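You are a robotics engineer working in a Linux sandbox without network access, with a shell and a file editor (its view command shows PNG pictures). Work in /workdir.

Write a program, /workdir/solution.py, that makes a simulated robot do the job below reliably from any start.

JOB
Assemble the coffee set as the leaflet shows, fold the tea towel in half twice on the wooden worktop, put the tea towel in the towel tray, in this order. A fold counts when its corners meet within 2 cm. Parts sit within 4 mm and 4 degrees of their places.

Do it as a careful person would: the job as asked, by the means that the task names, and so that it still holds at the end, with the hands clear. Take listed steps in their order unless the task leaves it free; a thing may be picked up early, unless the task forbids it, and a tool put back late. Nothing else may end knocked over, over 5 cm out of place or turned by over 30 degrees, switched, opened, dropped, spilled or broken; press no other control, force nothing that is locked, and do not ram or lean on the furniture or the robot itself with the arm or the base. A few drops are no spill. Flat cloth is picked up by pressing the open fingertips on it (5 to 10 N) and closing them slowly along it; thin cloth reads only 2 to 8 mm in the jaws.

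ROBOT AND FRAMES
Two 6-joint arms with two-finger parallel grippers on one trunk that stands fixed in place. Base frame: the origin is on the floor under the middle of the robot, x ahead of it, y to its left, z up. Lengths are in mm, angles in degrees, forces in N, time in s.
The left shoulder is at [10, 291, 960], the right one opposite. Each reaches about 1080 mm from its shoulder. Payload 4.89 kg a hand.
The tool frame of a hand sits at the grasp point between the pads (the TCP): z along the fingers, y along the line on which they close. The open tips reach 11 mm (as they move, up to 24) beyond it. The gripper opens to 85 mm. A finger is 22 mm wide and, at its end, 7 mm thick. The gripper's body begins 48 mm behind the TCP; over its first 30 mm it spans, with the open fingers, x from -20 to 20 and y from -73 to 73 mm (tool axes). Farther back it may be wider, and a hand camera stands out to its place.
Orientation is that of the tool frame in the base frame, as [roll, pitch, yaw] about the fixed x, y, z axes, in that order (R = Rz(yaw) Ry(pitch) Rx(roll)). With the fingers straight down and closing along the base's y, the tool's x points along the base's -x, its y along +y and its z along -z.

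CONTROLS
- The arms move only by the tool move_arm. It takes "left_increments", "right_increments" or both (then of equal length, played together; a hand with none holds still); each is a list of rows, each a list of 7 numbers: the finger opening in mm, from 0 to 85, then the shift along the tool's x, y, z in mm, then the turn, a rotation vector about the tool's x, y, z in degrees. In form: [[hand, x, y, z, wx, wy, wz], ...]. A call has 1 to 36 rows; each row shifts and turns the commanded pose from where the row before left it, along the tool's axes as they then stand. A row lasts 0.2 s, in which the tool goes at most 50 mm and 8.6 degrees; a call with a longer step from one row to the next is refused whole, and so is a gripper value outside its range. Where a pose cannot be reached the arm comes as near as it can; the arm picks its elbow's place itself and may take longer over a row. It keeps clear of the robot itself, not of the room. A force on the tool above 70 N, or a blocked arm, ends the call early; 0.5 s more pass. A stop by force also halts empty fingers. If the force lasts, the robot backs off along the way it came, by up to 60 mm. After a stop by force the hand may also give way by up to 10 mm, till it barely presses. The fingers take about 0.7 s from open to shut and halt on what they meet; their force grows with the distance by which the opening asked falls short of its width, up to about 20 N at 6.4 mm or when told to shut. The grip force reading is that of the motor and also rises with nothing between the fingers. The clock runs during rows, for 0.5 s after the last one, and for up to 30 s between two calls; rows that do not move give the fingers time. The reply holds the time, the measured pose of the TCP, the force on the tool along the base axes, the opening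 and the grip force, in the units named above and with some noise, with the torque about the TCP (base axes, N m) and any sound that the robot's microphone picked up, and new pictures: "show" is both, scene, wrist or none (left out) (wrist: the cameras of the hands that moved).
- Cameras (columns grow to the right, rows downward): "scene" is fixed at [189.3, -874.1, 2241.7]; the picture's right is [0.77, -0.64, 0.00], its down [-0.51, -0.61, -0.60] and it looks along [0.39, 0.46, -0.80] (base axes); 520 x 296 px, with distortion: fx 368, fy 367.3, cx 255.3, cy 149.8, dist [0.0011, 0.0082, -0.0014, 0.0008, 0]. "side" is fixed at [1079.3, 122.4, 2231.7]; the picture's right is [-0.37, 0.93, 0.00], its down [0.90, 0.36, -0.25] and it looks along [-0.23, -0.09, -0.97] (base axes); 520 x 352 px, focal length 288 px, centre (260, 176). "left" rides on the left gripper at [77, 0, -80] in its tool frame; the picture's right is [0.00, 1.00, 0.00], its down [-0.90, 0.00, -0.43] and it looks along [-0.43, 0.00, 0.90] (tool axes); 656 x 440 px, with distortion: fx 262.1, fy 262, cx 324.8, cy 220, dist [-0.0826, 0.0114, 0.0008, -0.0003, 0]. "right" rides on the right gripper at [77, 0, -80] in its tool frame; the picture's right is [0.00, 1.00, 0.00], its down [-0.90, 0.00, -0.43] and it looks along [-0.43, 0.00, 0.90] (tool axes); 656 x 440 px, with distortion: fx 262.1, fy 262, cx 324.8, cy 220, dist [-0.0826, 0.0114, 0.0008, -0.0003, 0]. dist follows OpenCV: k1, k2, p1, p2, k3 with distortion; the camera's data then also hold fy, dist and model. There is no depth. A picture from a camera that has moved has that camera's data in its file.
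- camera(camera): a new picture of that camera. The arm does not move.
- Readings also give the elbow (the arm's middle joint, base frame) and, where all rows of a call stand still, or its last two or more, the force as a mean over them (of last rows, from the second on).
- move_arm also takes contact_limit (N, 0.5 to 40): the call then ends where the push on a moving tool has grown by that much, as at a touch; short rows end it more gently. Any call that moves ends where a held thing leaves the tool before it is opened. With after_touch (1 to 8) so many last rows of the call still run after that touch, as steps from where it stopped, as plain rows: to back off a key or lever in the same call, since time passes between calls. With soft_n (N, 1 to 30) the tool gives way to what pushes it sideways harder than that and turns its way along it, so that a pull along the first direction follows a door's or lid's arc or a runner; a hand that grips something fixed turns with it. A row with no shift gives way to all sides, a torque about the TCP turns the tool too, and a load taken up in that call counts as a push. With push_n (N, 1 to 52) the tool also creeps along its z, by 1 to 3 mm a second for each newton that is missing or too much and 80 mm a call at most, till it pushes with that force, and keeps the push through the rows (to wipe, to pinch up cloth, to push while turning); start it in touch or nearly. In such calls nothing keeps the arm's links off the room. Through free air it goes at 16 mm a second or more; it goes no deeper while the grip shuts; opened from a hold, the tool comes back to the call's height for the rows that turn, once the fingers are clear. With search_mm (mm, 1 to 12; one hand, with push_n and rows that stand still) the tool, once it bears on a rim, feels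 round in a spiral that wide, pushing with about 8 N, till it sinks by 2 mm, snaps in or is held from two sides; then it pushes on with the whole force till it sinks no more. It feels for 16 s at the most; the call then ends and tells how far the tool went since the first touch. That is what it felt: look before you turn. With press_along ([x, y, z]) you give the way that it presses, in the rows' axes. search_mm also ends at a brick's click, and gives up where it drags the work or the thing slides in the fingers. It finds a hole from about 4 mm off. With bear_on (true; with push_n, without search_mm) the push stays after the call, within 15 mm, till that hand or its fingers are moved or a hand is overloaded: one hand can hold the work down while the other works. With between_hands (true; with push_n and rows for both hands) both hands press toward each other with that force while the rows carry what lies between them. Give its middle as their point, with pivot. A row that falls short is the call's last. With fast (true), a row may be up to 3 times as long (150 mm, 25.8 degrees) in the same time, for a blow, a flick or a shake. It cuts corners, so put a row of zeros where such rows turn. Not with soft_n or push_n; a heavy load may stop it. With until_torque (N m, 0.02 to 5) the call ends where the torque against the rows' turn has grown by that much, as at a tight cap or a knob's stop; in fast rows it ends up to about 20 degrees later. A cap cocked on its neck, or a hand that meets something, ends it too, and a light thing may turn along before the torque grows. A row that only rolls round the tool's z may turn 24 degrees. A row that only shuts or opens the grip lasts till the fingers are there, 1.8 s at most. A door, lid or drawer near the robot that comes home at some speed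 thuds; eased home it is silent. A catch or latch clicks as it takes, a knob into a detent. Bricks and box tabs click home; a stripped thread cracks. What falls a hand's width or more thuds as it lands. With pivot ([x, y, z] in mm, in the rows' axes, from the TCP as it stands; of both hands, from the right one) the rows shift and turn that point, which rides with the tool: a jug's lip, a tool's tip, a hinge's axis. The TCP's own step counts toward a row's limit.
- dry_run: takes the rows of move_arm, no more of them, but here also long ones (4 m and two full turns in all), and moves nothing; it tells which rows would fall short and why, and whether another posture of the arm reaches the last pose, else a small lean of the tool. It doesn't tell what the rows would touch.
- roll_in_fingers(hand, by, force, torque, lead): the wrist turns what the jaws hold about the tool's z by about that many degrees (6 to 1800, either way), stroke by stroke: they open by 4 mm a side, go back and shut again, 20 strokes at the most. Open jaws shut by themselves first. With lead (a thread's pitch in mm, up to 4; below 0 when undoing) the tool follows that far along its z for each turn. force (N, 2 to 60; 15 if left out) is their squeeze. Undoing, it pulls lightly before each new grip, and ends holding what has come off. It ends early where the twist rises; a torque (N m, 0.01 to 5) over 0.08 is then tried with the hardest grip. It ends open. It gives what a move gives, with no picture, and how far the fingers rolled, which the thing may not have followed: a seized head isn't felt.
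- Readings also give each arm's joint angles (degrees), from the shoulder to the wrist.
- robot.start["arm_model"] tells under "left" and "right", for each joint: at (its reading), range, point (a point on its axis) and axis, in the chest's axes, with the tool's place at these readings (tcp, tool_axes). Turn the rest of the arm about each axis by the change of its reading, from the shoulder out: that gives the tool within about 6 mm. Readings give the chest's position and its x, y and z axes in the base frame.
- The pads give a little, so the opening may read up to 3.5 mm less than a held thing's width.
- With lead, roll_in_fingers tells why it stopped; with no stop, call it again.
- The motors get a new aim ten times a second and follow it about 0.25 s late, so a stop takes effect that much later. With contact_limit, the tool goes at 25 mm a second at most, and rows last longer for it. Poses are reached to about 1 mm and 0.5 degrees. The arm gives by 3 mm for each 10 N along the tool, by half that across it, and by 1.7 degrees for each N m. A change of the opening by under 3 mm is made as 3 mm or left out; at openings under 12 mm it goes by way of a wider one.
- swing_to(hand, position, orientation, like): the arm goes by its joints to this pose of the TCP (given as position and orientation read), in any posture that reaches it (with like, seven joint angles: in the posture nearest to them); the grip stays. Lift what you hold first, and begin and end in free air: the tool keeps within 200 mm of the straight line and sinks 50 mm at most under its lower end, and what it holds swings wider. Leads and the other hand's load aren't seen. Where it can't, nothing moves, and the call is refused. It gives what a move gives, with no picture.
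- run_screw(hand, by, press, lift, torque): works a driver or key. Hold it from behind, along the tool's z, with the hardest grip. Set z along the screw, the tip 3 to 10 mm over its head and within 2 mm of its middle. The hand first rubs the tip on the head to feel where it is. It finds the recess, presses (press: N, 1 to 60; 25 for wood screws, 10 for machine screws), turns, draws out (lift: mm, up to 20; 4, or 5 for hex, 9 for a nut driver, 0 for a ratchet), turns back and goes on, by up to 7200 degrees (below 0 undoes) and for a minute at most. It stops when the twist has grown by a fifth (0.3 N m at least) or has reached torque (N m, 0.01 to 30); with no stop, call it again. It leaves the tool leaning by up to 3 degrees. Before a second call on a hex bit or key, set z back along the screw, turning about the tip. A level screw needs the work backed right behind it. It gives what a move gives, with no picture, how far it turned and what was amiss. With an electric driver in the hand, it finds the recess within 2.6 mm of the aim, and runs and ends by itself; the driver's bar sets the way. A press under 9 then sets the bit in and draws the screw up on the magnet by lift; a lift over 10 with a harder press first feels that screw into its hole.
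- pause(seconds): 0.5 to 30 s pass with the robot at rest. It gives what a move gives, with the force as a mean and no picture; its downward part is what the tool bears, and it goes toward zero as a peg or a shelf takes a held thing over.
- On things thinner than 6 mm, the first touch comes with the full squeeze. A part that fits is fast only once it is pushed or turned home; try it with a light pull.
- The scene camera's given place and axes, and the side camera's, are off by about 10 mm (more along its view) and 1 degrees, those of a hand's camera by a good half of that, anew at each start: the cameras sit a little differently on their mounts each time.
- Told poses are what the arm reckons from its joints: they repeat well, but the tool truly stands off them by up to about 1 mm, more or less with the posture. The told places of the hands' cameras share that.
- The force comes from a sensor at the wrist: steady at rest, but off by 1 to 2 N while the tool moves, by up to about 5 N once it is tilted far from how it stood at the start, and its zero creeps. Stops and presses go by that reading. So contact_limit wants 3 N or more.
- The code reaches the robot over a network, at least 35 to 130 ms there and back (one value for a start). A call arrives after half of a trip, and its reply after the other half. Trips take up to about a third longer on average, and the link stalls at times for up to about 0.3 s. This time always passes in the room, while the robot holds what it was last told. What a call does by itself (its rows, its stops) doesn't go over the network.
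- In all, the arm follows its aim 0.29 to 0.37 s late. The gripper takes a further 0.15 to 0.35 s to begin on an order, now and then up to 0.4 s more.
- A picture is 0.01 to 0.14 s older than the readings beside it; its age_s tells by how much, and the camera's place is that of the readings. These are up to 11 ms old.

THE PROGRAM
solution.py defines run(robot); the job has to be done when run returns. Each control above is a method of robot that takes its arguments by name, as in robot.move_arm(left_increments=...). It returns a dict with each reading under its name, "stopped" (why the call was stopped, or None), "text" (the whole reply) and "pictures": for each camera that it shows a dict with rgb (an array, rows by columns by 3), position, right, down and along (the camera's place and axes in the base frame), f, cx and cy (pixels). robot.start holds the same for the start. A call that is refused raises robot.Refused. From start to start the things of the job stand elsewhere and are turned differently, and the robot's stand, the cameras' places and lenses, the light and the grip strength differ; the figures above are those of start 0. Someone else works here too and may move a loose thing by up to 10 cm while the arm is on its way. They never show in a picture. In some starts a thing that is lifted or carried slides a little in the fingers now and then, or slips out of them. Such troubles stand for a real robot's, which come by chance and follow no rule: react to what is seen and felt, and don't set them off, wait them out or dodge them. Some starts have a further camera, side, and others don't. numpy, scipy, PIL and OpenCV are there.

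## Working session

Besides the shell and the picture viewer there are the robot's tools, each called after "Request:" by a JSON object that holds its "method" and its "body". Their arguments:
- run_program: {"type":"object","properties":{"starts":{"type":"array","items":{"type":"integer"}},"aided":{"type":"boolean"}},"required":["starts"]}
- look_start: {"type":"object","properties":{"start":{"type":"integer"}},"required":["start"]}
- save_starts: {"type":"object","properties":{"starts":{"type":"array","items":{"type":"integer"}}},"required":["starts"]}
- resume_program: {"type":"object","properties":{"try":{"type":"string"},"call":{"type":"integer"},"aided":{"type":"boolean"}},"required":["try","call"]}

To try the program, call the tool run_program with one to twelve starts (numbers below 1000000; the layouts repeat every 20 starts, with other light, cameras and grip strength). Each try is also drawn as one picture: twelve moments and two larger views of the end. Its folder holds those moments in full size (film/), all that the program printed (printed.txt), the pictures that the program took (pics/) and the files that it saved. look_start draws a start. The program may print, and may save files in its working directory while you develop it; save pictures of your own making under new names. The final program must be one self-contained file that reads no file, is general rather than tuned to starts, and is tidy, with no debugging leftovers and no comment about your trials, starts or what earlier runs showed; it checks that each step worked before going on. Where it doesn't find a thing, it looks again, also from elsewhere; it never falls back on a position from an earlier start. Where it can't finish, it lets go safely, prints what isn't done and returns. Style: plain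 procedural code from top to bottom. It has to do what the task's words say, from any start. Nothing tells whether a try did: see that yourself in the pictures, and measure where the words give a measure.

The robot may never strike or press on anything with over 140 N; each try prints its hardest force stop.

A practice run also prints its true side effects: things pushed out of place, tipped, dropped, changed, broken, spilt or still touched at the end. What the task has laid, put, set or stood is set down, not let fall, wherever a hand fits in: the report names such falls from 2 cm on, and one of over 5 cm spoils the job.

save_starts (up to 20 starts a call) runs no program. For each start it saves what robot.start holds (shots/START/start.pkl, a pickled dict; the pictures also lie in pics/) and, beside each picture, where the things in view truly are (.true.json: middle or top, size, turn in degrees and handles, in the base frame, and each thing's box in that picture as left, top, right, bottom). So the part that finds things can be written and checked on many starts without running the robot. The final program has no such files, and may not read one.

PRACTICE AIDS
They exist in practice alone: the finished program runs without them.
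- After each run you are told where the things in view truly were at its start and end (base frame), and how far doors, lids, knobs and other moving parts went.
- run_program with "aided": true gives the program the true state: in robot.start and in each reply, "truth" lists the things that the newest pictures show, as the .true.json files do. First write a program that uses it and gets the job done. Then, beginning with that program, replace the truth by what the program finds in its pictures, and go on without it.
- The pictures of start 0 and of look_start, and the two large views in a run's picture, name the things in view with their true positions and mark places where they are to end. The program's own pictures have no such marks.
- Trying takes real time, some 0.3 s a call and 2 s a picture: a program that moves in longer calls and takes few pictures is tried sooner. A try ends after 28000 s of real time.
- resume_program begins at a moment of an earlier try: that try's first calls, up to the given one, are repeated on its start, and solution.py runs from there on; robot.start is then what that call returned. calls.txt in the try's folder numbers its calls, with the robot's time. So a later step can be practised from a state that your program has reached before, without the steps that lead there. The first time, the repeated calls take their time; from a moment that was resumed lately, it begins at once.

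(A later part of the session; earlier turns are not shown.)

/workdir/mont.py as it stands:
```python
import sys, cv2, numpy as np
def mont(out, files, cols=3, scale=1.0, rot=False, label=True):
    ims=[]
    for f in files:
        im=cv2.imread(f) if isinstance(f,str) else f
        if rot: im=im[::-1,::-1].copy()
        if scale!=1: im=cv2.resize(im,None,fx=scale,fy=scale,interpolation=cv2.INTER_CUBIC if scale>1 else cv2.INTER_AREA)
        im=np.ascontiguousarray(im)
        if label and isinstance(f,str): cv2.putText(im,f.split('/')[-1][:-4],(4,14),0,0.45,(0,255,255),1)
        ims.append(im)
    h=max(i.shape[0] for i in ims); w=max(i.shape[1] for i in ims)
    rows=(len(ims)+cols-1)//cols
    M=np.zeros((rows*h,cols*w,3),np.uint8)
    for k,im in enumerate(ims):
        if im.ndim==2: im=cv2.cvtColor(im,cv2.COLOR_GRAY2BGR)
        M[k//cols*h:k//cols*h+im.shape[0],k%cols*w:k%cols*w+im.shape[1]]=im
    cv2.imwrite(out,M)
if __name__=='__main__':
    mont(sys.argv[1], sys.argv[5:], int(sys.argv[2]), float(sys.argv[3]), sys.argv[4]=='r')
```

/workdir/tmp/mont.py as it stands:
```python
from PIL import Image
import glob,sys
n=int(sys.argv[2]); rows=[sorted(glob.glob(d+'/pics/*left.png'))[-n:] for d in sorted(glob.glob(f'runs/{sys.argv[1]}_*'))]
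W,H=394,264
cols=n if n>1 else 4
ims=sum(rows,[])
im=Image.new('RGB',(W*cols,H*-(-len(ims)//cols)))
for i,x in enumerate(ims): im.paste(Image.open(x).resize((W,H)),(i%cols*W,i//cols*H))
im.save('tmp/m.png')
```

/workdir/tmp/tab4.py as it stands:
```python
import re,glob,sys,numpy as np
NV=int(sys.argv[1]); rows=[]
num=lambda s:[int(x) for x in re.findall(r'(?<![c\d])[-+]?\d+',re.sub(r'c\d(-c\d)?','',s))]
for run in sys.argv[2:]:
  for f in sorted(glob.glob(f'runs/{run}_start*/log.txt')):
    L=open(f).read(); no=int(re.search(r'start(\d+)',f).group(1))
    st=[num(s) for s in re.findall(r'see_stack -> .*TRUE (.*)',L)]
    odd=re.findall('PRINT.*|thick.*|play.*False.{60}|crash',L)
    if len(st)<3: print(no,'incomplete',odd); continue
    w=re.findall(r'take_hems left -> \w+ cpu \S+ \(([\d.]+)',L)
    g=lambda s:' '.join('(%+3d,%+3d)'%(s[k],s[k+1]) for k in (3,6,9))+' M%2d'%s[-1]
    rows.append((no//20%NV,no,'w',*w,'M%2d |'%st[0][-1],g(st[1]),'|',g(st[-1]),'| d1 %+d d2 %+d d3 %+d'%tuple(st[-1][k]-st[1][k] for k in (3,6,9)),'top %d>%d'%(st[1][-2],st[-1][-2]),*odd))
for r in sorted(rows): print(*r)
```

Request:
{"method": "run_program", "body": {"starts": [961,965,968,971,972,979,983,987,989,990,993,997], "aided": true}}

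```text
start 961: the program ran to its end; ended at 322 s after 125 calls; force stops 0; side effects: none; picture: runs/061_start961/film.png
truly, at the start (base frame, mm): serving board middle [823.0, -336.0, 916.0], turned -90.0 degrees; tasting glass middle [685.0, -167.0, 945.0], turned 176.0 degrees; filter saucer middle [814.0, -481.0, 919.0], turned 101.0 degrees; filter chamber middle [874.0, -136.0, 936.0], turned -98.0 degrees; filter press middle [677.0, -425.0, 931.0], turned 18.0 degrees; filter lid middle [600.0, -231.0, 923.0], turned 169.0 degrees; milk pot middle [695.0, -351.0, 932.0], turned -22.0 degrees; tea towel middle [806.0, 114.0, 911.0], its own corners [[650.0, -93.0, 911.0], [952.0, -92.0, 911.0], [955.0, 311.0, 911.0], [654.0, 310.0, 911.0]], 100% lying open; wooden worktop top [890.0, 41.0, 910.0], turned -90.0 degrees; towel tray top [769.0, 494.0, 914.0], turned -91.0 degrees
truly, at the end (base frame, mm): serving board middle [823.0, -336.0, 916.0], turned -90.0 degrees; tasting glass middle [824.0, -302.0, 953.0], turned 177.0 degrees; filter saucer middle [824.0, -301.0, 991.0], turned 61.0 degrees; filter chamber middle [825.0, -301.0, 1015.0], turned -98.0 degrees; filter lid middle [824.0, -301.0, 1049.0], turned 170.0 degrees; milk pot middle [822.0, -382.0, 940.0], turned 52.0 degrees; tea towel middle [758.0, 496.0, 918.0], its own corners [[650.0, 559.0, 915.0], [656.0, 560.0, 926.0], [658.0, 566.0, 926.0], [668.0, 565.0, 933.0]], 27% lying open; wooden worktop top [890.0, 41.0, 910.0], turned -90.0 degrees; towel tray top [769.0, 494.0, 914.0], turned -91.0 degrees; towel tray middle [769.0, 494.0, 925.0], turned -91.0 degrees
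truly, parts that move: top sink unit drawer slides from 0 (shut) to 475 (open) mm: 0 at the start, 0 to 0 on the way, 0 at the end; second sink unit drawer slides from 0 (shut) to 475 (open) mm: 0 at the start, 0 to 0 on the way, 0 at the end; third sink unit drawer slides from 0 (shut) to 475 (open) mm: 0 at the start, 0 to 0 on the way, 0 at the end

start 965: the program ran to its end; ended at 362 s after 138 calls; force stops 0; side effects: none; picture: runs/061_start965/film.png
truly, at the start (base frame, mm): serving board middle [729.0, -168.0, 916.0], turned 91.0 degrees; tasting glass middle [831.0, -256.0, 945.0], turned -168.0 degrees; filter saucer middle [742.0, -406.0, 919.0], turned 61.0 degrees; filter chamber middle [880.0, -356.0, 936.0], turned 9.0 degrees; filter press middle [879.0, -472.0, 930.0], turned 14.0 degrees; filter lid middle [631.0, -369.0, 923.0], turned -136.0 degrees; milk pot middle [641.0, -143.0, 932.0], turned 74.0 degrees; tea towel middle [870.0, 151.0, 911.0], its own corners [[712.0, -54.0, 911.0], [1013.0, -57.0, 911.0], [1022.0, 346.0, 911.0], [721.0, 348.0, 911.0]], 100% lying open; wooden worktop top [890.0, 41.0, 910.0], turned -90.0 degrees; towel tray top [758.0, 507.0, 914.0], turned -96.0 degrees
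truly, at the end (base frame, mm): serving board middle [729.0, -168.0, 916.0], turned 91.0 degrees; tasting glass middle [729.0, -202.0, 953.0], turned -173.0 degrees; filter saucer middle [729.0, -203.0, 991.0], turned 61.0 degrees; filter chamber middle [729.0, -202.0, 1015.0], turned 9.0 degrees; filter press middle [729.0, -202.0, 1013.0], turned 14.0 degrees; filter lid middle [729.0, -202.0, 1049.0], turned -137.0 degrees; milk pot middle [727.0, -121.0, 940.0], turned 5.0 degrees; tea towel middle [746.0, 508.0, 919.0], its own corners [[643.0, 580.0, 915.0], [650.0, 583.0, 925.0], [652.0, 586.0, 926.0], [663.0, 582.0, 931.0]], 27% lying open; wooden worktop top [890.0, 41.0, 910.0], turned -90.0 degrees; towel tray top [758.0, 507.0, 914.0], turned -96.0 degrees; towel tray middle [758.0, 507.0, 925.0], turned -96.0 degrees
truly, parts that move: top sink unit drawer slides from 0 (shut) to 475 (open) mm: 0 at the start, 0 to 0 on the way, 0 at the end; second sink unit drawer slides from 0 (shut) to 475 (open) mm: 0 at the start, 0 to 0 on the way, 0 at the end; third sink unit drawer slides from 0 (shut) to 475 (open) mm: 0 at the start, 0 to 0 on the way, 0 at the end

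start 968: the program ran to its end; ended at 323 s after 121 calls; force stops 0; side effects: none; picture: runs/061_start968/film.png
truly, at the start (base frame, mm): serving board middle [720.0, -336.0, 916.0], turned -104.0 degrees; tasting glass middle [823.0, -106.0, 945.0], turned -80.0 degrees; filter saucer middle [891.0, -313.0, 919.0], turned 146.0 degrees; filter chamber middle [715.0, -121.0, 936.0], turned -63.0 degrees; filter press middle [844.0, -462.0, 930.0], turned 3.0 degrees; filter lid middle [711.0, -478.0, 924.0], turned -116.0 degrees; milk pot middle [610.0, -330.0, 932.0], turned 122.0 degrees; tea towel middle [866.0, 135.0, 911.0], its own corners [[708.0, -71.0, 911.0], [1009.0, -71.0, 915.0], [1017.0, 331.0, 911.0], [716.0, 332.0, 911.0]], 100% lying open; wooden worktop top [890.0, 41.0, 910.0], turned -90.0 degrees; towel tray top [751.0, 505.0, 914.0], turned -90.0 degrees
truly, at the end (base frame, mm): serving board middle [720.0, -336.0, 916.0], turned -104.0 degrees; tasting glass middle [726.0, -305.0, 953.0], turned -79.0 degrees; filter saucer middle [727.0, -305.0, 991.0], turned 146.0 degrees; filter chamber middle [727.0, -305.0, 1015.0], turned -64.0 degrees; filter press middle [727.0, -305.0, 1013.0], turned 3.0 degrees; filter lid middle [728.0, -305.0, 1049.0], turned -117.0 degrees; milk pot middle [709.0, -382.0, 940.0], turned -179.0 degrees; tea towel middle [749.0, 502.0, 918.0], its own corners [[644.0, 564.0, 915.0], [650.0, 563.0, 926.0], [646.0, 570.0, 926.0], [655.0, 570.0, 932.0]], 27% lying open; wooden worktop top [890.0, 41.0, 910.0], turned -90.0 degrees; towel tray top [751.0, 505.0, 914.0], turned -90.0 degrees; towel tray middle [751.0, 505.0, 925.0], turned -90.0 degrees
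truly, parts that move: top sink unit drawer slides from 0 (shut) to 475 (open) mm: 0 at the start, 0 to 0 on the way, 0 at the end; second sink unit drawer slides from 0 (shut) to 475 (open) mm: 0 at the start, 0 to 0 on the way, 0 at the end; third sink unit drawer slides from 0 (shut) to 475 (open) mm: 0 at the start, 0 to 0 on the way, 0 at the end

start 971: the program ran to its end; ended at 319 s after 124 calls; force stops 0; side effects: none; picture: runs/061_start971/film.png
truly, at the start (base frame, mm): serving board middle [774.0, -339.0, 916.0], turned 169.0 degrees; tasting glass middle [921.0, -200.0, 945.0], turned 66.0 degrees; filter saucer middle [703.0, -496.0, 919.0], turned -11.0 degrees; filter chamber middle [835.0, -170.0, 936.0], turned -16.0 degrees; filter press middle [745.0, -215.0, 931.0], turned 178.0 degrees; filter lid middle [911.0, -497.0, 923.0], turned -114.0 degrees; milk pot middle [920.0, -386.0, 932.0], turned 10.0 degrees; tea towel middle [920.0, 101.0, 911.0], its own corners [[762.0, -104.0, 911.0], [1063.0, -107.0, 911.0], [1072.0, 296.0, 911.0], [771.0, 298.0, 911.0]], 100% lying open; wooden worktop top [940.0, -9.0, 910.0], turned -90.0 degrees; towel tray top [885.0, 462.0, 914.0], turned -90.0 degrees
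truly, at the end (base frame, mm): serving board middle [774.0, -339.0, 916.0], turned 169.0 degrees; tasting glass middle [806.0, -346.0, 953.0], turned 65.0 degrees; filter saucer middle [806.0, -346.0, 991.0], turned -9.0 degrees; filter chamber middle [806.0, -347.0, 1015.0], turned -16.0 degrees; filter press middle [806.0, -348.0, 1013.0], turned 178.0 degrees; filter lid middle [806.0, -346.0, 1049.0], turned -114.0 degrees; milk pot middle [730.0, -331.0, 940.0], turned -27.0 degrees; tea towel middle [875.0, 465.0, 918.0], its own corners [[771.0, 527.0, 915.0], [775.0, 526.0, 926.0], [769.0, 527.0, 927.0], [779.0, 522.0, 929.0]], 27% lying open; wooden worktop top [940.0, -9.0, 910.0], turned -90.0 degrees; towel tray top [885.0, 462.0, 914.0], turned -90.0 degrees
truly, parts that move: top sink unit drawer slides from 0 (shut) to 475 (open) mm: 0 at the start, 0 to 0 on the way, 0 at the end; second sink unit drawer slides from 0 (shut) to 475 (open) mm: 0 at the start, 0 to 0 on the way, 0 at the end; tap lever turns from 0 (shut) to 40 (open) degrees: 0 at the start, 0 to 0 on the way, 0 at the end; tap spout turns from 0 (shut) to 60 (open) degrees: 0 at the start, 0 to 0 on the way, 0 at the end

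start 972: the program ran to its end; ended at 332 s after 126 calls; force stops 0; side effects: none; picture: runs/061_start972/film.png
truly, at the start (base frame, mm): serving board middle [812.0, -280.0, 916.0], turned 22.0 degrees; tasting glass middle [778.0, -41.0, 945.0], turned 89.0 degrees; filter saucer middle [865.0, -449.0, 919.0], turned -113.0 degrees; filter chamber middle [740.0, -156.0, 936.0], turned -129.0 degrees; filter press middle [654.0, -181.0, 930.0], turned 64.0 degrees; filter lid middle [668.0, -410.0, 923.0], turned -143.0 degrees; milk pot middle [867.0, -163.0, 932.0], turned -107.0 degrees; tea towel middle [870.0, 201.0, 911.0], its own corners [[712.0, -4.0, 911.0], [1013.0, -7.0, 911.0], [1022.0, 396.0, 911.0], [721.0, 398.0, 911.0]], 100% lying open; wooden worktop top [890.0, 91.0, 910.0], turned -90.0 degrees; towel tray top [817.0, 559.0, 914.0], turned -90.0 degrees
truly, at the end (base frame, mm): serving board middle [812.0, -280.0, 916.0], turned 22.0 degrees; tasting glass middle [780.0, -291.0, 953.0], turned 89.0 degrees; filter saucer middle [779.0, -291.0, 991.0], turned -113.0 degrees; filter chamber middle [780.0, -292.0, 1015.0], turned -129.0 degrees; filter press middle [780.0, -292.0, 1013.0], turned 65.0 degrees; filter lid middle [779.0, -292.0, 1049.0], turned -146.0 degrees; milk pot middle [856.0, -263.0, 940.0], turned 123.0 degrees; tea towel middle [807.0, 560.0, 918.0], its own corners [[700.0, 623.0, 915.0], [706.0, 622.0, 926.0], [703.0, 627.0, 928.0], [715.0, 626.0, 933.0]], 27% lying open; wooden worktop top [890.0, 91.0, 910.0], turned -90.0 degrees; towel tray top [817.0, 559.0, 914.0], turned -90.0 degrees
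truly, parts that move: top sink unit drawer slides from 0 (shut) to 475 (open) mm: 0 at the start, 0 to 0 on the way, 0 at the end; second sink unit drawer slides from 0 (shut) to 475 (open) mm: 0 at the start, 0 to 0 on the way, 0 at the end; third sink unit drawer slides from 0 (shut) to 475 (open) mm: 0 at the start, 0 to 0 on the way, 0 at the end; tap spout turns from 0 (shut) to 60 (open) degrees: 0 at the start, 0 to 0 on the way, 0 at the end

start 979: the program ran to its end; ended at 358 s after 137 calls; force stops 0; side effects: none; picture: runs/061_start979/film.png
truly, at the start (base frame, mm): serving board middle [785.0, -225.0, 916.0], turned -90.0 degrees; tasting glass middle [671.0, -168.0, 945.0], turned 29.0 degrees; filter saucer middle [747.0, -374.0, 919.0], turned 93.0 degrees; filter chamber middle [635.0, -273.0, 936.0], turned 112.0 degrees; filter press middle [911.0, -156.0, 930.0], turned 97.0 degrees; filter lid middle [894.0, -321.0, 923.0], turned -162.0 degrees; milk pot middle [837.0, -81.0, 932.0], turned -76.0 degrees; tea towel middle [910.0, 237.0, 911.0], its own corners [[749.0, 34.0, 911.0], [1050.0, 28.0, 911.0], [1064.0, 430.0, 911.0], [763.0, 437.0, 911.0]], 100% lying open; wooden worktop top [890.0, 141.0, 910.0], turned -90.0 degrees; towel tray top [797.0, 598.0, 914.0], turned -93.0 degrees
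truly, at the end (base frame, mm): serving board middle [785.0, -226.0, 916.0], turned -90.0 degrees; tasting glass middle [786.0, -194.0, 953.0], turned 32.0 degrees; filter saucer middle [786.0, -193.0, 991.0], turned 72.0 degrees; filter chamber middle [785.0, -193.0, 1015.0], turned 113.0 degrees; filter press middle [785.0, -194.0, 1013.0], turned 131.0 degrees; filter lid middle [785.0, -193.0, 1049.0], turned -163.0 degrees; milk pot middle [784.0, -273.0, 940.0], turned -15.0 degrees; tea towel middle [790.0, 601.0, 918.0], its own corners [[688.0, 671.0, 915.0], [694.0, 671.0, 925.0], [691.0, 674.0, 927.0], [700.0, 674.0, 931.0]], 26% lying open; wooden worktop top [890.0, 141.0, 910.0], turned -90.0 degrees; towel tray top [797.0, 598.0, 914.0], turned -93.0 degrees
truly, parts that move: top sink unit drawer slides from 0 (shut) to 475 (open) mm: 0 at the start, 0 to 0 on the way, 0 at the end; second sink unit drawer slides from 0 (shut) to 475 (open) mm: 0 at the start, 0 to 0 on the way, 0 at the end; third sink unit drawer slides from 0 (shut) to 475 (open) mm: 0 at the start, 0 to 0 on the way, 0 at the end

start 983: the program ran to its end; ended at 342 s after 122 calls; force stops 0; side effects: none; picture: runs/061_start983/film.png
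truly, at the start (base frame, mm): serving board middle [835.0, -463.0, 916.0], turned 2.0 degrees; tasting glass middle [868.0, -94.0, 945.0], turned 155.0 degrees; filter saucer middle [651.0, -368.0, 919.0], turned 98.0 degrees; filter chamber middle [810.0, -204.0, 936.0], turned -73.0 degrees; filter press middle [876.0, -298.0, 930.0], turned 118.0 degrees; filter lid middle [718.0, -151.0, 923.0], turned 35.0 degrees; milk pot middle [781.0, -290.0, 932.0], turned 107.0 degrees; tea towel middle [870.0, 151.0, 911.0], its own corners [[712.0, -54.0, 911.0], [1013.0, -57.0, 911.0], [1022.0, 346.0, 911.0], [721.0, 348.0, 911.0]], 100% lying open; wooden worktop top [890.0, 41.0, 910.0], turned -90.0 degrees; towel tray top [860.0, 504.0, 914.0], turned -86.0 degrees
truly, at the end (base frame, mm): serving board middle [835.0, -463.0, 916.0], turned 2.0 degrees; tasting glass middle [802.0, -464.0, 953.0], turned 155.0 degrees; filter saucer middle [802.0, -464.0, 991.0], turned 98.0 degrees; filter chamber middle [802.0, -464.0, 1015.0], turned -72.0 degrees; filter press middle [802.0, -465.0, 1013.0], turned 119.0 degrees; filter lid middle [801.0, -464.0, 1049.0], turned 35.0 degrees; milk pot middle [882.0, -462.0, 940.0], turned -54.0 degrees; tea towel middle [843.0, 499.0, 920.0], its own corners [[752.0, 569.0, 915.0], [754.0, 569.0, 922.0], [744.0, 573.0, 919.0], [748.0, 570.0, 926.0]], 26% lying open; wooden worktop top [890.0, 41.0, 910.0], turned -90.0 degrees; towel tray top [860.0, 504.0, 914.0], turned -86.0 degrees
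truly, parts that move: top sink unit drawer slides from 0 (shut) to 475 (open) mm: 0 at the start, 0 to 0 on the way, 0 at the end; second sink unit drawer slides from 0 (shut) to 475 (open) mm: 0 at the start, 0 to 0 on the way, 0 at the end; third sink unit drawer slides from 0 (shut) to 475 (open) mm: 0 at the start, 0 to 0 on the way, 0 at the end; tap lever turns from 0 (shut) to 40 (open) degrees: 0 at the start, 0 to 0 on the way, 0 at the end; tap spout turns from 0 (shut) to 60 (open) degrees: 0 at the start, 0 to 0 on the way, 0 at the end

start 987: the program ran to its end; ended at 352 s after 134 calls; force stops 0; side effects: none; picture: runs/061_start987/film.png
truly, at the start (base frame, mm): serving board middle [767.0, -365.0, 916.0], turned -86.0 degrees; tasting glass middle [894.0, -133.0, 945.0], turned -158.0 degrees; filter saucer middle [898.0, -448.0, 919.0], turned -156.0 degrees; filter chamber middle [754.0, -94.0, 936.0], turned 22.0 degrees; filter press middle [663.0, -223.0, 930.0], turned -34.0 degrees; filter lid middle [648.0, -435.0, 923.0], turned -45.0 degrees; milk pot middle [893.0, -236.0, 932.0], turned -39.0 degrees; tea towel middle [870.0, 151.0, 911.0], its own corners [[712.0, -54.0, 911.0], [1013.0, -57.0, 911.0], [1022.0, 346.0, 911.0], [721.0, 348.0, 911.0]], 100% lying open; wooden worktop top [890.0, 41.0, 910.0], turned -90.0 degrees; towel tray top [760.0, 500.0, 914.0], turned -89.0 degrees
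truly, at the end (base frame, mm): serving board middle [767.0, -365.0, 916.0], turned -86.0 degrees; tasting glass middle [765.0, -333.0, 953.0], turned -178.0 degrees; filter saucer middle [765.0, -332.0, 991.0], turned -154.0 degrees; filter chamber middle [764.0, -332.0, 1015.0], turned 23.0 degrees; filter press middle [764.0, -332.0, 1013.0], turned -34.0 degrees; filter lid middle [764.0, -333.0, 1049.0], turned -45.0 degrees; milk pot middle [769.0, -412.0, 940.0], turned 40.0 degrees; tea towel middle [753.0, 497.0, 919.0], its own corners [[653.0, 563.0, 916.0], [660.0, 565.0, 926.0], [651.0, 572.0, 924.0], [660.0, 568.0, 931.0]], 27% lying open; wooden worktop top [890.0, 41.0, 910.0], turned -90.0 degrees; towel tray top [760.0, 500.0, 914.0], turned -89.0 degrees; towel tray middle [760.0, 500.0, 925.0], turned -89.0 degrees
truly, parts that move: top sink unit drawer slides from 0 (shut) to 475 (open) mm: 0 at the start, 0 to 0 on the way, 0 at the end; second sink unit drawer slides from 0 (shut) to 475 (open) mm: 0 at the start, 0 to 0 on the way, 0 at the end; third sink unit drawer slides from 0 (shut) to 475 (open) mm: 0 at the start, 0 to 0 on the way, 0 at the end

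start 989: the program ran to its end; ended at 326 s after 123 calls; force stops 0; side effects: none; picture: runs/061_start989/film.png
truly, at the start (base frame, mm): serving board middle [855.0, -398.0, 916.0], turned 175.0 degrees; tasting glass middle [760.0, -509.0, 945.0], turned -176.0 degrees; filter saucer middle [895.0, -539.0, 919.0], turned -87.0 degrees; filter chamber middle [901.0, -257.0, 936.0], turned 9.0 degrees; filter press middle [717.0, -391.0, 930.0], turned 162.0 degrees; filter lid middle [714.0, -83.0, 923.0], turned -3.0 degrees; milk pot middle [715.0, -301.0, 932.0], turned 67.0 degrees; tea towel middle [920.0, 101.0, 911.0], its own corners [[762.0, -104.0, 911.0], [1063.0, -107.0, 911.0], [1072.0, 296.0, 911.0], [771.0, 298.0, 911.0]], 100% lying open; wooden worktop top [940.0, -9.0, 910.0], turned -90.0 degrees; towel tray top [811.0, 447.0, 914.0], turned -91.0 degrees
truly, at the end (base frame, mm): serving board middle [855.0, -398.0, 916.0], turned 175.0 degrees; tasting glass middle [891.0, -402.0, 953.0], turned -176.0 degrees; filter saucer middle [890.0, -402.0, 991.0], turned -88.0 degrees; filter chamber middle [889.0, -402.0, 1015.0], turned 9.0 degrees; filter press middle [889.0, -403.0, 1013.0], turned 162.0 degrees; filter lid middle [889.0, -402.0, 1049.0], turned -3.0 degrees; milk pot middle [809.0, -396.0, 940.0], turned 67.0 degrees; tea towel middle [798.0, 449.0, 918.0], its own corners [[693.0, 514.0, 915.0], [696.0, 511.0, 926.0], [698.0, 518.0, 926.0], [705.0, 505.0, 926.0]], 26% lying open; wooden worktop top [940.0, -9.0, 910.0], turned -90.0 degrees; towel tray top [811.0, 447.0, 914.0], turned -91.0 degrees; towel tray middle [811.0, 447.0, 925.0], turned -91.0 degrees
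truly, parts that move: top sink unit drawer slides from 0 (shut) to 475 (open) mm: 0 at the start, 0 to 0 on the way, 0 at the end; second sink unit drawer slides from 0 (shut) to 475 (open) mm: 0 at the start, 0 to 0 on the way, 0 at the end; third sink unit drawer slides from 0 (shut) to 475 (open) mm: 0 at the start, 0 to 0 on the way, 0 at the end

start 990: the program ran to its end; ended at 323 s after 122 calls; force stops 0; side effects: none; picture: runs/061_start990/film.png
truly, at the start (base frame, mm): serving board middle [695.0, -313.0, 916.0], turned -161.0 degrees; tasting glass middle [918.0, -99.0, 945.0], turned 82.0 degrees; filter saucer middle [846.0, -463.0, 919.0], turned 39.0 degrees; filter chamber middle [758.0, -105.0, 936.0], turned 95.0 degrees; filter press middle [634.0, -61.0, 930.0], turned -71.0 degrees; filter lid middle [658.0, -443.0, 923.0], turned 42.0 degrees; milk pot middle [921.0, -305.0, 932.0], turned 145.0 degrees; tea towel middle [870.0, 151.0, 911.0], its own corners [[712.0, -54.0, 911.0], [1013.0, -57.0, 911.0], [1022.0, 346.0, 911.0], [721.0, 348.0, 911.0]], 100% lying open; wooden worktop top [890.0, 41.0, 910.0], turned -90.0 degrees; towel tray top [801.0, 493.0, 914.0], turned -91.0 degrees
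truly, at the end (base frame, mm): serving board middle [695.0, -313.0, 916.0], turned -161.0 degrees; tasting glass middle [727.0, -301.0, 953.0], turned 82.0 degrees; filter saucer middle [727.0, -301.0, 991.0], turned 39.0 degrees; filter chamber middle [727.0, -300.0, 1015.0], turned 95.0 degrees; filter press middle [728.0, -300.0, 1013.0], turned -72.0 degrees; filter lid middle [727.0, -301.0, 1049.0], turned 41.0 degrees; milk pot middle [652.0, -327.0, 940.0], turned 145.0 degrees; tea towel middle [782.0, 497.0, 919.0], its own corners [[667.0, 554.0, 915.0], [670.0, 551.0, 925.0], [685.0, 564.0, 921.0], [693.0, 560.0, 927.0]], 27% lying open; wooden worktop top [890.0, 41.0, 910.0], turned -90.0 degrees; towel tray top [801.0, 493.0, 914.0], turned -91.0 degrees; towel tray middle [801.0, 493.0, 925.0], turned -91.0 degrees
truly, parts that move: top sink unit drawer slides from 0 (shut) to 475 (open) mm: 0 at the start, 0 to 0 on the way, 0 at the end; second sink unit drawer slides from 0 (shut) to 475 (open) mm: 0 at the start, 0 to 0 on the way, 0 at the end; third sink unit drawer slides from 0 (shut) to 475 (open) mm: 0 at the start, 0 to 0 on the way, 0 at the end

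start 993: the program ran to its end; ended at 384 s after 141 calls; force stops 0; side effects: none; picture: runs/061_start993/film.png
truly, at the start (base frame, mm): serving board middle [799.0, -251.0, 916.0], turned -87.0 degrees; tasting glass middle [903.0, -361.0, 945.0], turned 119.0 degrees; filter saucer middle [790.0, -469.0, 919.0], turned 114.0 degrees; filter chamber middle [778.0, -105.0, 936.0], turned 106.0 degrees; filter press middle [686.0, -384.0, 931.0], turned -167.0 degrees; filter lid middle [679.0, -490.0, 924.0], turned -160.0 degrees; milk pot middle [647.0, -221.0, 932.0], turned 127.0 degrees; tea towel middle [870.0, 151.0, 911.0], its own corners [[712.0, -54.0, 911.0], [1013.0, -57.0, 911.0], [1022.0, 346.0, 911.0], [721.0, 348.0, 911.0]], 100% lying open; wooden worktop top [890.0, 41.0, 910.0], turned -90.0 degrees; towel tray top [814.0, 500.0, 914.0], turned -87.0 degrees; towel tray middle [814.0, 500.0, 925.0], turned -87.0 degrees
truly, at the end (base frame, mm): serving board middle [799.0, -251.0, 916.0], turned -87.0 degrees; tasting glass middle [797.0, -218.0, 953.0], turned 120.0 degrees; filter saucer middle [796.0, -217.0, 991.0], turned 113.0 degrees; filter chamber middle [796.0, -217.0, 1015.0], turned 147.0 degrees; filter press middle [796.0, -216.0, 1013.0], turned -168.0 degrees; filter lid middle [796.0, -217.0, 1049.0], turned -161.0 degrees; milk pot middle [801.0, -297.0, 940.0], turned -162.0 degrees; tea towel middle [804.0, 501.0, 918.0], its own corners [[695.0, 552.0, 915.0], [700.0, 552.0, 925.0], [699.0, 567.0, 919.0], [708.0, 566.0, 931.0]], 28% lying open; wooden worktop top [890.0, 41.0, 910.0], turned -90.0 degrees; towel tray top [814.0, 500.0, 914.0], turned -87.0 degrees; towel tray middle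 [814.0, 500.0, 925.0], turned -87.0 degrees
truly, parts that move: top sink unit drawer slides from 0 (shut) to 475 (open) mm: 0 at the start, 0 to 0 on the way, 0 at the end; second sink unit drawer slides from 0 (shut) to 475 (open) mm: 0 at the start, 0 to 0 on the way, 0 at the end; third sink unit drawer slides from 0 (shut) to 475 (open) mm: 0 at the start, 0 to 0 on the way, 0 at the end; tap lever turns from 0 (shut) to 40 (open) degrees: 0 at the start, 0 to 0 on the way, 0 at the end; tap spout turns from 0 (shut) to 60 (open) degrees: 0 at the start, 0 to 0 on the way, 0 at the end

start 997: the program ran to its end; ended at 327 s after 128 calls; force stops 0; side effects: none; picture: runs/061_start997/film.png
truly, at the start (base frame, mm): serving board middle [713.0, -225.0, 916.0], turned 112.0 degrees; tasting glass middle [886.0, -93.0, 945.0], turned -61.0 degrees; filter saucer middle [901.0, -411.0, 919.0], turned 68.0 degrees; filter chamber middle [842.0, -212.0, 936.0], turned -152.0 degrees; filter press middle [685.0, -405.0, 931.0], turned 130.0 degrees; filter lid middle [778.0, -366.0, 923.0], turned -103.0 degrees; milk pot middle [779.0, -64.0, 932.0], turned -175.0 degrees; tea towel middle [874.0, 191.0, 911.0], its own corners [[723.0, -19.0, 911.0], [1024.0, -11.0, 911.0], [1019.0, 391.0, 911.0], [717.0, 384.0, 911.0]], 100% lying open; wooden worktop top [890.0, 91.0, 910.0], turned -90.0 degrees; towel tray top [765.0, 560.0, 914.0], turned -92.0 degrees
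truly, at the end (base frame, mm): serving board middle [713.0, -225.0, 916.0], turned 112.0 degrees; tasting glass middle [726.0, -254.0, 953.0], turned -61.0 degrees; filter saucer middle [727.0, -255.0, 991.0], turned 67.0 degrees; filter chamber middle [727.0, -256.0, 1015.0], turned -153.0 degrees; filter press middle [727.0, -256.0, 1013.0], turned 129.0 degrees; filter lid middle [727.0, -255.0, 1049.0], turned -102.0 degrees; milk pot middle [695.0, -181.0, 940.0], turned 135.0 degrees; tea towel middle [756.0, 562.0, 919.0], its own corners [[656.0, 632.0, 915.0], [660.0, 631.0, 925.0], [661.0, 639.0, 925.0], [670.0, 638.0, 932.0]], 27% lying open; wooden worktop top [890.0, 91.0, 910.0], turned -90.0 degrees; towel tray top [765.0, 560.0, 914.0], turned -92.0 degrees; towel tray middle [765.0, 560.0, 925.0], turned -92.0 degrees
truly, parts that move: top sink unit drawer slides from 0 (shut) to 475 (open) mm: 0 at the start, 0 to 0 on the way, 0 at the end; second sink unit drawer slides from 0 (shut) to 475 (open) mm: 0 at the start, 0 to 0 on the way, 0 at the end; third sink unit drawer slides from 0 (shut) to 475 (open) mm: 0 at the start, 0 to 0 on the way, 0 at the end
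```

```bash
cd /workdir; python3 tmp/tab4.py 2 061; grep -h "see_tray\|is_in_tray" runs/061*/log.txt | cut -c1-150
```

```text
0 961 w 3.7 M 9 | ( +5, +0) ( +2, +7) ( +6, +4) M 8 | ( +6, +1) ( +8, +7) (+18, +6) M19 | d1 +1 d2 +6 d3 +12 top 19>23
0 965 w 3.6 M 9 | ( +3, -1) ( +0, +6) ( +5, +0) M 8 | ( +7, +3) ( +9, +6) (+20, +2) M20 | d1 +4 d2 +9 d3 +15 top 19>23
0 968 w 3.3 M12 | ( +4, +0) (-10, +3) ( -5, +0) M14 | ( +6, -1) ( +2, +6) (+11, +6) M13 | d1 +2 d2 +12 d3 +16 top 19>23
0 971 w 3.4 M11 | ( +2, -5) ( -9, +0) ( -3, -8) M12 | ( +4, -1) ( -2, +0) ( +8, -5) M11 | d1 +2 d2 +7 d3 +11 top 24>27
0 972 w 3.6 M 8 | ( +3, -3) ( -4, +3) ( +3, -1) M 9 | ( +6, -1) ( +3, +4) (+15, +3) M15 | d1 +3 d2 +7 d3 +12 top 27>28
0 979 w 4.0 M 9 | ( +5, -1) ( -3, +1) ( +2, +0) M 8 | ( +6, +0) ( +3, +3) (+12, +3) M12 | d1 +1 d2 +6 d3 +10 top 19>23 play set_down filter chamber False stopped in row 7 (right hand): the held thing left the tool
1 983 w 4.1 M15 | ( +0, -6) ( -1, +2) (-11, -7) M13 | ( +2, +0) ( -8, +4) ( -4, +1) M11 | d1 +2 d2 -7 d3 +7 top 37>34 thick ['left'] 4.1
1 987 w 3.5 M10 | ( +2, +0) ( -7, +7) ( -8, -2) M11 | ( +7, +2) ( -2, +9) ( +7, +5) M11 | d1 +5 d2 +5 d3 +15 top 22>25
1 989 w 3.6 M13 | ( +1, -5) ( -1, +2) ( +3,-11) M14 | ( +3, -3) ( +5, +4) (+12, -9) M15 | d1 +2 d2 +6 d3 +9 top 20>24 play fold_sideways  False None ('left', '[ 746.1 -102.5 1014.1   -0.1   -0.3   90. ]'
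1 990 w 4.0 M 8 | ( +1, -5) ( +3, +4) ( +6, -3) M 9 | ( +3, -3) (+18,+10) (+26, +6) M27 | d1 +2 d2 +15 d3 +20 top 22>27
1 993 w 2.3 3.6 M15 | ( +4, -1) ( +1,+15) ( +4,+11) M16 | ( +5, +0) ( +4,+15) (+13,+14) M19 | d1 +1 d2 +3 d3 +9 top 21>24
1 997 w 3.7 M10 | ( +1, -3) ( -2, +5) ( +4, +3) M 9 | ( +4, -1) ( +5, +7) (+14, +6) M15 | d1 +3 d2 +7 d3 +10 top 18>24
 260.1 # see_tray -> None cpu 0.1 ('[769.3 493.7 910. ]', '-0.7', [769.0, 494.0, 925.0], -91.0)
 319.7 # is_in_tray -> True cpu 0.2 ([769.0, 494.0, 925.0], [758.0, 496.0, 918.0])
 299.4 # see_tray -> None cpu 0.1 ('[756.1 507.3 910. ]', '-5.7', [758.0, 507.0, 925.0], -96.0)
 359.2 # is_in_tray -> True cpu 0.2 ([758.0, 507.0, 925.0], [746.0, 508.0, 919.0])
 259.2 # see_tray -> None cpu 0.1 ('[751.2 504.8 910. ]', '-0.6', [751.0, 505.0, 925.0], -90.0)
 319.9 # is_in_tray -> True cpu 0.2 ([751.0, 505.0, 925.0], [749.0, 502.0, 918.0])
 257.7 # see_tray -> None cpu 0.1 ('[883.7 462.2 910. ]', '0.6', [885.0, 462.0, 925.0], -90.0)
 316.1 # is_in_tray -> True cpu 0.2 ([885.0, 462.0, 925.0], [875.0, 465.0, 918.0])
 267.4 # see_tray -> None cpu 0.1 ('[816. 558. 910.]', '0.0', [817.0, 559.0, 925.0], -90.0)
 329.1 # is_in_tray -> True cpu 0.1 ([817.0, 559.0, 925.0], [807.0, 560.0, 918.0])
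 294.5 # see_tray -> None cpu 0.1 ('[795.5 597.7 910. ]', '-3.1', [797.0, 598.0, 925.0], -93.0)
 355.4 # is_in_tray -> True cpu 0.2 ([797.0, 598.0, 925.0], [790.0, 601.0, 918.0])
 274.4 # see_tray -> None cpu 0.1 ('[859.1 505.1 910. ]', '3.8', [860.0, 504.0, 925.0], -86.0)
 338.4 # is_in_tray -> True cpu 0.1 ([860.0, 504.0, 925.0], [843.0, 499.0, 920.0])
 285.2 # see_tray -> None cpu 0.1 ('[759. 501. 910.]', '0.0', [760.0, 500.0, 925.0], -89.0)
 349.3 # is_in_tray -> True cpu 0.2 ([760.0, 500.0, 925.0], [753.0, 497.0, 919.0])
 262.8 # see_tray -> None cpu 0.1 ('[810.1 448.  910. ]', '-0.7', [811.0, 447.0, 925.0], -91.0)
 322.9 # is_in_tray -> True cpu 0.2 ([811.0, 447.0, 925.0], [798.0, 449.0, 918.0])
 258.5 # see_tray -> None cpu 0.1 ('[801. 493. 910.]', '-0.6', [801.0, 493.0, 925.0], -91.0)
 320.1 # is_in_tray -> True cpu 0.2 ([801.0, 493.0, 925.0], [782.0, 497.0, 919.0])
 277.8 # see_tray -> None cpu 0.1 ('[813.5 500.1 910. ]', '2.7', [814.0, 500.0, 925.0], -87.0)
 317.8 # see_tray -> None cpu 0.1 ('[813.4 500.1 910. ]', '2.6', [814.0, 500.0, 925.0], -87.0)
 380.7 # is_in_tray -> True cpu 0.1 ([814.0, 500.0, 925.0], [804.0, 501.0, 918.0])
 261.0 # see_tray -> None cpu 0.1 ('[763.7 560.2 910. ]', '-2.3', [765.0, 560.0, 925.0], -92.0)
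 324.5 # is_in_tray -> True cpu 0.2 ([765.0, 560.0, 925.0], [756.0, 562.0, 919.0])
```

```bash
cd /workdir; for s in 989 993 983 990; do echo == $s; sed -n '/see_towel/,$p' runs/061_start$s/log.txt | cut -c1-260; done
```

```text
== 989
 154.1 # see_towel -> (764,-102) (1016,-97) (1016,298) (772,299) cpu 0.2 TRUE (762,-104,1) (1063,-107,1) (1072,296,1) (771,298,1)
 169.1 # see_towel -> (613,-107) (894,-105) (894,296) (611,293) cpu 0.2 TRUE (611,-112,-26) (894,-109,1) (894,295,1) (606,289,-24)
 183.5 # pinch [left,right] 36 -> True cpu 0.1 [2.4, 2.0]
 188.6 # carry -> True cpu 0.0 
 197.7 # see_towel -> (610,-104) (751,-106) (755,300) (605,286) cpu 0.2 TRUE c0(-15,-110,-10) c1(+0,+1,5) c3(-7,291,0) c2-c3(-12,-2,2) top 15 MAX 12
 210.4   play take_hems right True None ('right', '[623.8 273.3 911.9  88.2   0.1  90.4]', 'to', '[623.  272.9 913.   88.    0.   90. ]', 'F', [1.9, 1.3, -0.4], 'w', 50.0)
 212.5 # take_hems right -> True cpu 0.0 (2.4, '')
 218.8 # pinch [left] 24 -> True cpu 0.0 [2.7]
 226.3 # carry -> True cpu 0.1 
 229.7   play fold_sideways  False None ('left', '[ 746.1 -102.5 1014.1   -0.1   -0.3   90. ]', 'to', '[ 746.1 -103.  1030.9   -0.1   -0.2   90. ]', 'F', [-0.6, 0.0, -0.2], 'w', 26.4)
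 238.9 # fold_sideways -> True cpu 0.2 
 244.4 # see_stack -> (602,-115) (757,-119) (752,84) (594,77) cpu 0.1 TRUE c0(-12,-117,-13) c1(-3,+1,1) c2(-8,+0,-1) c3(+5,+2,8) top 20 MAX 13
 262.8 # see_tray -> None cpu 0.1 ('[810.1 448.  910. ]', '-0.7', [811.0, 447.0, 925.0], -91.0)
 267.6 # see_stack -> (660,-65) (865,-60) (855,100) (661,85) cpu 0.1 TRUE c0(35,79,1) c1(+1,-5,12) c2(-1,+2,13) c3(+3,-11,12) top 20 MAX 14
 286.8   play take_hems left True None ('left', '[623.7  22.7 913.4  88.   -0.2 -90.1]', 'to', '[623.  22. 913.  88.   0. -90.]', 'F', [-5.7, -3.4, 1.6], 'w', 60.4)
 288.5 # take_hems left -> True cpu 0.0 (3.6, 'TRUE c0(-28,78,-4) c1(-1,-3,7) c2(-3,+3,8) c3(+1,-10,9) top 20 MAX 14')
 311.3   play  True None ('left', '[730.9 459.9 930.3  29.7  -0.5 -90.5]', 'to', '[731.3 460.9 930.   30.   -0.3 -90.7]', 'F', [-1.3, -1.4, 0.8], 'w', 3.6)
 322.9 # see_stack -> (701,363) (901,373) (893,540) (694,524) cpu 0.2 TRUE c0(68,514,5) c1(+3,-3,16) c2(+5,+4,16) c3(+12,-9,16) top 24 MAX 15
 322.9 # is_in_tray -> True cpu 0.2 ([811.0, 447.0, 925.0], [798.0, 449.0, 918.0])
 325.9 # over
== 993
 167.1 # see_towel -> (713,-52) (971,-48) (971,346) (721,349) cpu 0.2 TRUE (712,-54,1) (1013,-57,1) (1022,346,1) (721,348,1)
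 182.9 # see_towel -> (563,-84) (847,-83) (846,318) (561,315) cpu 0.3 TRUE (561,-89,-24) (847,-85,1) (846,318,1) (556,312,-22)
 192.4 # pinch [left,right] 36 -> True cpu 0.0 [2.0, 2.0]
 197.6 # carry -> True cpu 0.0 
 206.9 # see_towel -> (563,-82) (706,-80) (698,324) (551,308) cpu 0.2 TRUE c0(-13,-89,-5) c1(+8,+2,10) c3(-15,312,-7) c2-c3(-9,-2,0) top 16 MAX 9
 218.5   play take_hems right True None ('right', '[573.8 295.  913.4  88.1  -0.1  89.8]', 'to', '[573.  294.2 913.   88.    0.   90. ]', 'F', [-3.9, 0.6, 2.2], 'w', 50.4)
 220.7 # take_hems right -> True cpu 0.0 (2.3, '')
 227.4 # pinch [left] 24 -> False cpu 0.0 [0.0]
 233.4 # pinch [left] 24 -> True cpu 0.0 [2.9]
 241.1 # carry -> True cpu 0.1 
 254.0 # fold_sideways -> True cpu 0.3 
 259.7 # see_stack -> (551,-90) (699,-94) (698,113) (544,102) cpu 0.1 TRUE c0(-6,-92,-2) c1(+1,+4,9) c2(-14,+2,5) c3(-10,+4,14) top 22 MAX 15
 277.8 # see_tray -> None cpu 0.1 ('[813.5 500.1 910. ]', '2.7', [814.0, 500.0, 925.0], -87.0)
 283.1 # see_stack -> (607,-41) (816,-36) (803,121) (578,70) cpu 0.2 TRUE c0(34,88,1) c1(+4,-1,9) c2(+1,+15,5) c3(+4,+11,16) top 21 MAX 16
 304.7   play take_hems left True None ('left', '[573.5  27.1 912.7  87.8  -0.1 -90.4]', 'to', '[573.   26.6 913.   88.    0.  -90. ]', 'F', [-4.0, -3.3, -4.2], 'w', 60.5)
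 306.5 # take_hems left -> False cpu 0.0 (2.3, 'TRUE c0(-13,88,0) c1(+3,-2,9) c2(+1,+14,5) c3(+3,+10,15) top 18 MAX 16')
 317.8 # see_tray -> None cpu 0.1 ('[813.4 500.1 910. ]', '2.6', [814.0, 500.0, 925.0], -87.0)
 323.3 # see_stack -> (561,-43) (769,-37) (756,121) (563,102) cpu 0.2 TRUE c0(-13,88,0) c1(+4,-1,9) c2(+1,+14,5) c3(+4,+10,16) top 18 MAX 15
 342.0   play take_hems left True None ('left', '[573.2  41.5 913.3  87.8  -0.1 -90.3]', 'to', '[573.   41.4 913.   88.    0.  -90. ]', 'F', [-4.1, -3.3, -4.2], 'w', 60.1)
 344.4 # take_hems left -> True cpu 0.0 (3.6, 'TRUE c0(-27,87,-8) c1(+1,+0,2) c2(+0,+14,-6) c3(+1,+12,9) top 18 MAX 14')
 368.8   play  True None ('left', '[733.9 508.4 930.4  30.2   1.3 -87.3]', 'to', '[733.9 508.5 930.   30.    1.4 -87.4]', 'F', [0.5, -0.9, -1.6], 'w', 3.6)
 380.7 # see_stack -> (703,417) (910,430) (895,595) (696,571) cpu 0.1 TRUE c0(120,552,5) c1(+5,+0,15) c2(+4,+15,9) c3(+13,+14,21) top 24 MAX 19
 380.7 # is_in_tray -> True cpu 0.1 ([814.0, 500.0, 925.0], [804.0, 501.0, 918.0])
 383.6 # over
== 983
 167.8 # see_towel -> (713,-52) (948,-47) (948,347) (721,348) cpu 0.2 TRUE (712,-54,1) (1013,-57,1) (1022,346,1) (721,348,1)
 183.1 # see_towel -> (563,-106) (846,-104) (845,296) (562,294) cpu 0.3 TRUE (561,-111,-25) (846,-107,1) (845,296,1) (556,291,-23)
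 197.4 # pinch [left,right] 36 -> True cpu 0.1 [2.4, 2.0]
 202.6 # carry -> True cpu 0.0 
 211.4 # see_towel -> (563,-104) (704,-106) (702,299) (553,286) cpu 0.2 TRUE c0(-14,-111,-7) c1(+8,+1,9) c3(-12,291,-3) c2-c3(-9,-4,5) top 15 MAX 10
 222.6   play take_hems right True None ('right', '[574.4 273.3 912.5  88.2   0.   89.8]', 'to', '[573. 273. 913.  88.   0.  90.]', 'F', [-2.2, -3.3, -1.2], 'w', 50.0)
 224.3 # take_hems right -> True cpu 0.0 (2.4, '')
 230.7 # pinch [left] 24 -> True cpu 0.0 [3.6]
 238.3 # carry -> True cpu 0.1 
 251.3 # fold_sideways -> True cpu 0.3 
 256.8 # see_stack -> (543,-108) (687,-123) (717,62) (556,80) cpu 0.2 TRUE c0(-22,-101,-24) c1(-4,-1,-6) c2(-11,+5,-4) c3(-3,-8,-2) top 37 MAX 15
 274.4 # see_tray -> None cpu 0.1 ('[859.1 505.1 910. ]', '3.8', [860.0, 504.0, 925.0], -86.0)
 279.9 # see_stack -> (610,-58) (795,-79) (809,78) (617,93) cpu 0.1 TRUE c0(54,92,1) c1(+0,-6,11) c2(-1,+2,11) c3(-11,-7,11) top 37 MAX 13
 299.7   play take_hems left True None ('left', '[572.4  30.  913.7  87.9  -0.1 -90.2]', 'to', '[573.   29.6 913.   88.    0.  -90. ]', 'F', [0.3, -1.2, 2.7], 'w', 60.3)
 302.0 # thick ['left'] 4.1
 302.0 # take_hems left -> True cpu 0.0 (4.1, 'TRUE c0(-13,91,-1) c1(+0,-2,7) c2(-4,+3,0) c3(-12,-1,9) top 22 MAX 12')
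 326.6   play  True None ('left', '[779.6 512.2 930.   30.3   1.9 -86.6]', 'to', '[779.5 511.9 930.   29.9   2.  -86.2]', 'F', [0.5, -0.4, 0.1], 'w', 4.1)
 338.4 # see_stack -> (732,435) (941,416) (941,582) (743,578) cpu 0.1 TRUE c0(177,569,5) c1(+2,+0,12) c2(-8,+4,9) c3(-4,+1,16) top 34 MAX 11
 338.4 # is_in_tray -> True cpu 0.1 ([860.0, 504.0, 925.0], [843.0, 499.0, 920.0])
 341.6 # over
== 990
 157.3 # see_towel -> (713,-52) (973,-48) (973,346) (721,348) cpu 0.3 TRUE (712,-54,1) (1013,-57,1) (1022,346,1) (721,348,1)
 172.4 # see_towel -> (563,-105) (847,-102) (842,297) (561,293) cpu 0.3 TRUE (562,-111,-24) (847,-105,1) (843,298,1) (556,291,-25)
 182.2 # pinch [left,right] 36 -> True cpu 0.0 [2.5, 2.5]
 187.3 # carry -> True cpu 0.0 
 196.1 # see_towel -> (563,-105) (705,-103) (699,299) (552,286) cpu 0.2 TRUE c0(-14,-112,-6) c1(+9,+1,10) c3(-14,290,-5) c2-c3(-8,-3,4) top 16 MAX 9
 207.4   play take_hems right True None ('right', '[573.2 272.4 912.7  88.   -0.2  90.2]', 'to', '[573.  272.9 913.   88.    0.   90. ]', 'F', [3.1, 2.5, 3.5], 'w', 50.0)
 209.5 # take_hems right -> True cpu 0.0 (2.5, '')
 216.0 # pinch [left] 24 -> True cpu 0.0 [2.8]
 223.5 # carry -> True cpu 0.1 
 235.8 # fold_sideways -> True cpu 0.3 
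 241.4 # see_stack -> (555,-115) (703,-116) (702,87) (548,76) cpu 0.1 TRUE c0(-11,-118,-6) c1(+3,+2,9) c2(-5,+4,7) c3(+3,+5,13) top 23 MAX 8
 258.5 # see_tray -> None cpu 0.1 ('[801. 493. 910.]', '-0.6', [801.0, 493.0, 925.0], -91.0)
 263.6 # see_stack -> (612,-67) (815,-58) (804,99) (610,83) cpu 0.1 TRUE c0(33,76,1) c1(+1,-5,12) c2(+3,+4,11) c3(+6,-3,16) top 22 MAX 9
 283.0   play take_hems left True None ('left', '[574.   19.8 913.2  88.    0.1 -89.8]', 'to', '[573.   19.7 913.   88.    0.  -90. ]', 'F', [-0.2, 0.2, 0.7], 'w', 60.5)
 284.7 # take_hems left -> True cpu 0.0 (4.0, 'TRUE c0(-24,67,-20) c1(-10,+3,-1) c2(-7,+11,-3) c3(-4,+7,8) top 19 MAX 13')
 308.4   play  True None ('left', '[722.7 505.8 929.9  30.2  -0.2 -90.6]', 'to', '[722.1 505.8 930.   30.   -0.3 -90.6]', 'F', [0.3, -0.1, -0.3], 'w', 4.0)
 320.1 # see_stack -> (687,413) (887,424) (875,588) (670,563) cpu 0.2 TRUE c0(92,554,5) c1(+3,-3,15) c2(+18,+10,11) c3(+26,+6,17) top 27 MAX 27
 320.1 # is_in_tray -> True cpu 0.2 ([801.0, 493.0, 925.0], [782.0, 497.0, 919.0])
 323.0 # over
```

```bash
cd /workdir; python3 tmp/mont.py 061 1; grep -h "play.*False\|look_again\|PRINT" runs/061*/log.txt | cut -c1-240
```

```text
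  58.0 # look_again [tasting glass,filter saucer,filter chamber,filter press,filter lid,milk pot] -> None cpu 3.4 
  76.8   play set_down filter chamber False stopped in row 7 (right hand): the held thing left the tool; the commanded pose is now the measured one ('right', '[ 693.3 -241.1 1013.3    0.3    0.1    0.1]', 'to', '[ 785.4 -192.  1041.3    0. 
  96.4 # look_again [filter chamber,filter press,filter lid,milk pot] -> None cpu 2.2 
 229.7   play fold_sideways  False None ('left', '[ 746.1 -102.5 1014.1   -0.1   -0.3   90. ]', 'to', '[ 746.1 -103.  1030.9   -0.1   -0.2   90. ]', 'F', [-0.6, 0.0, -0.2], 'w', 26.4)
```

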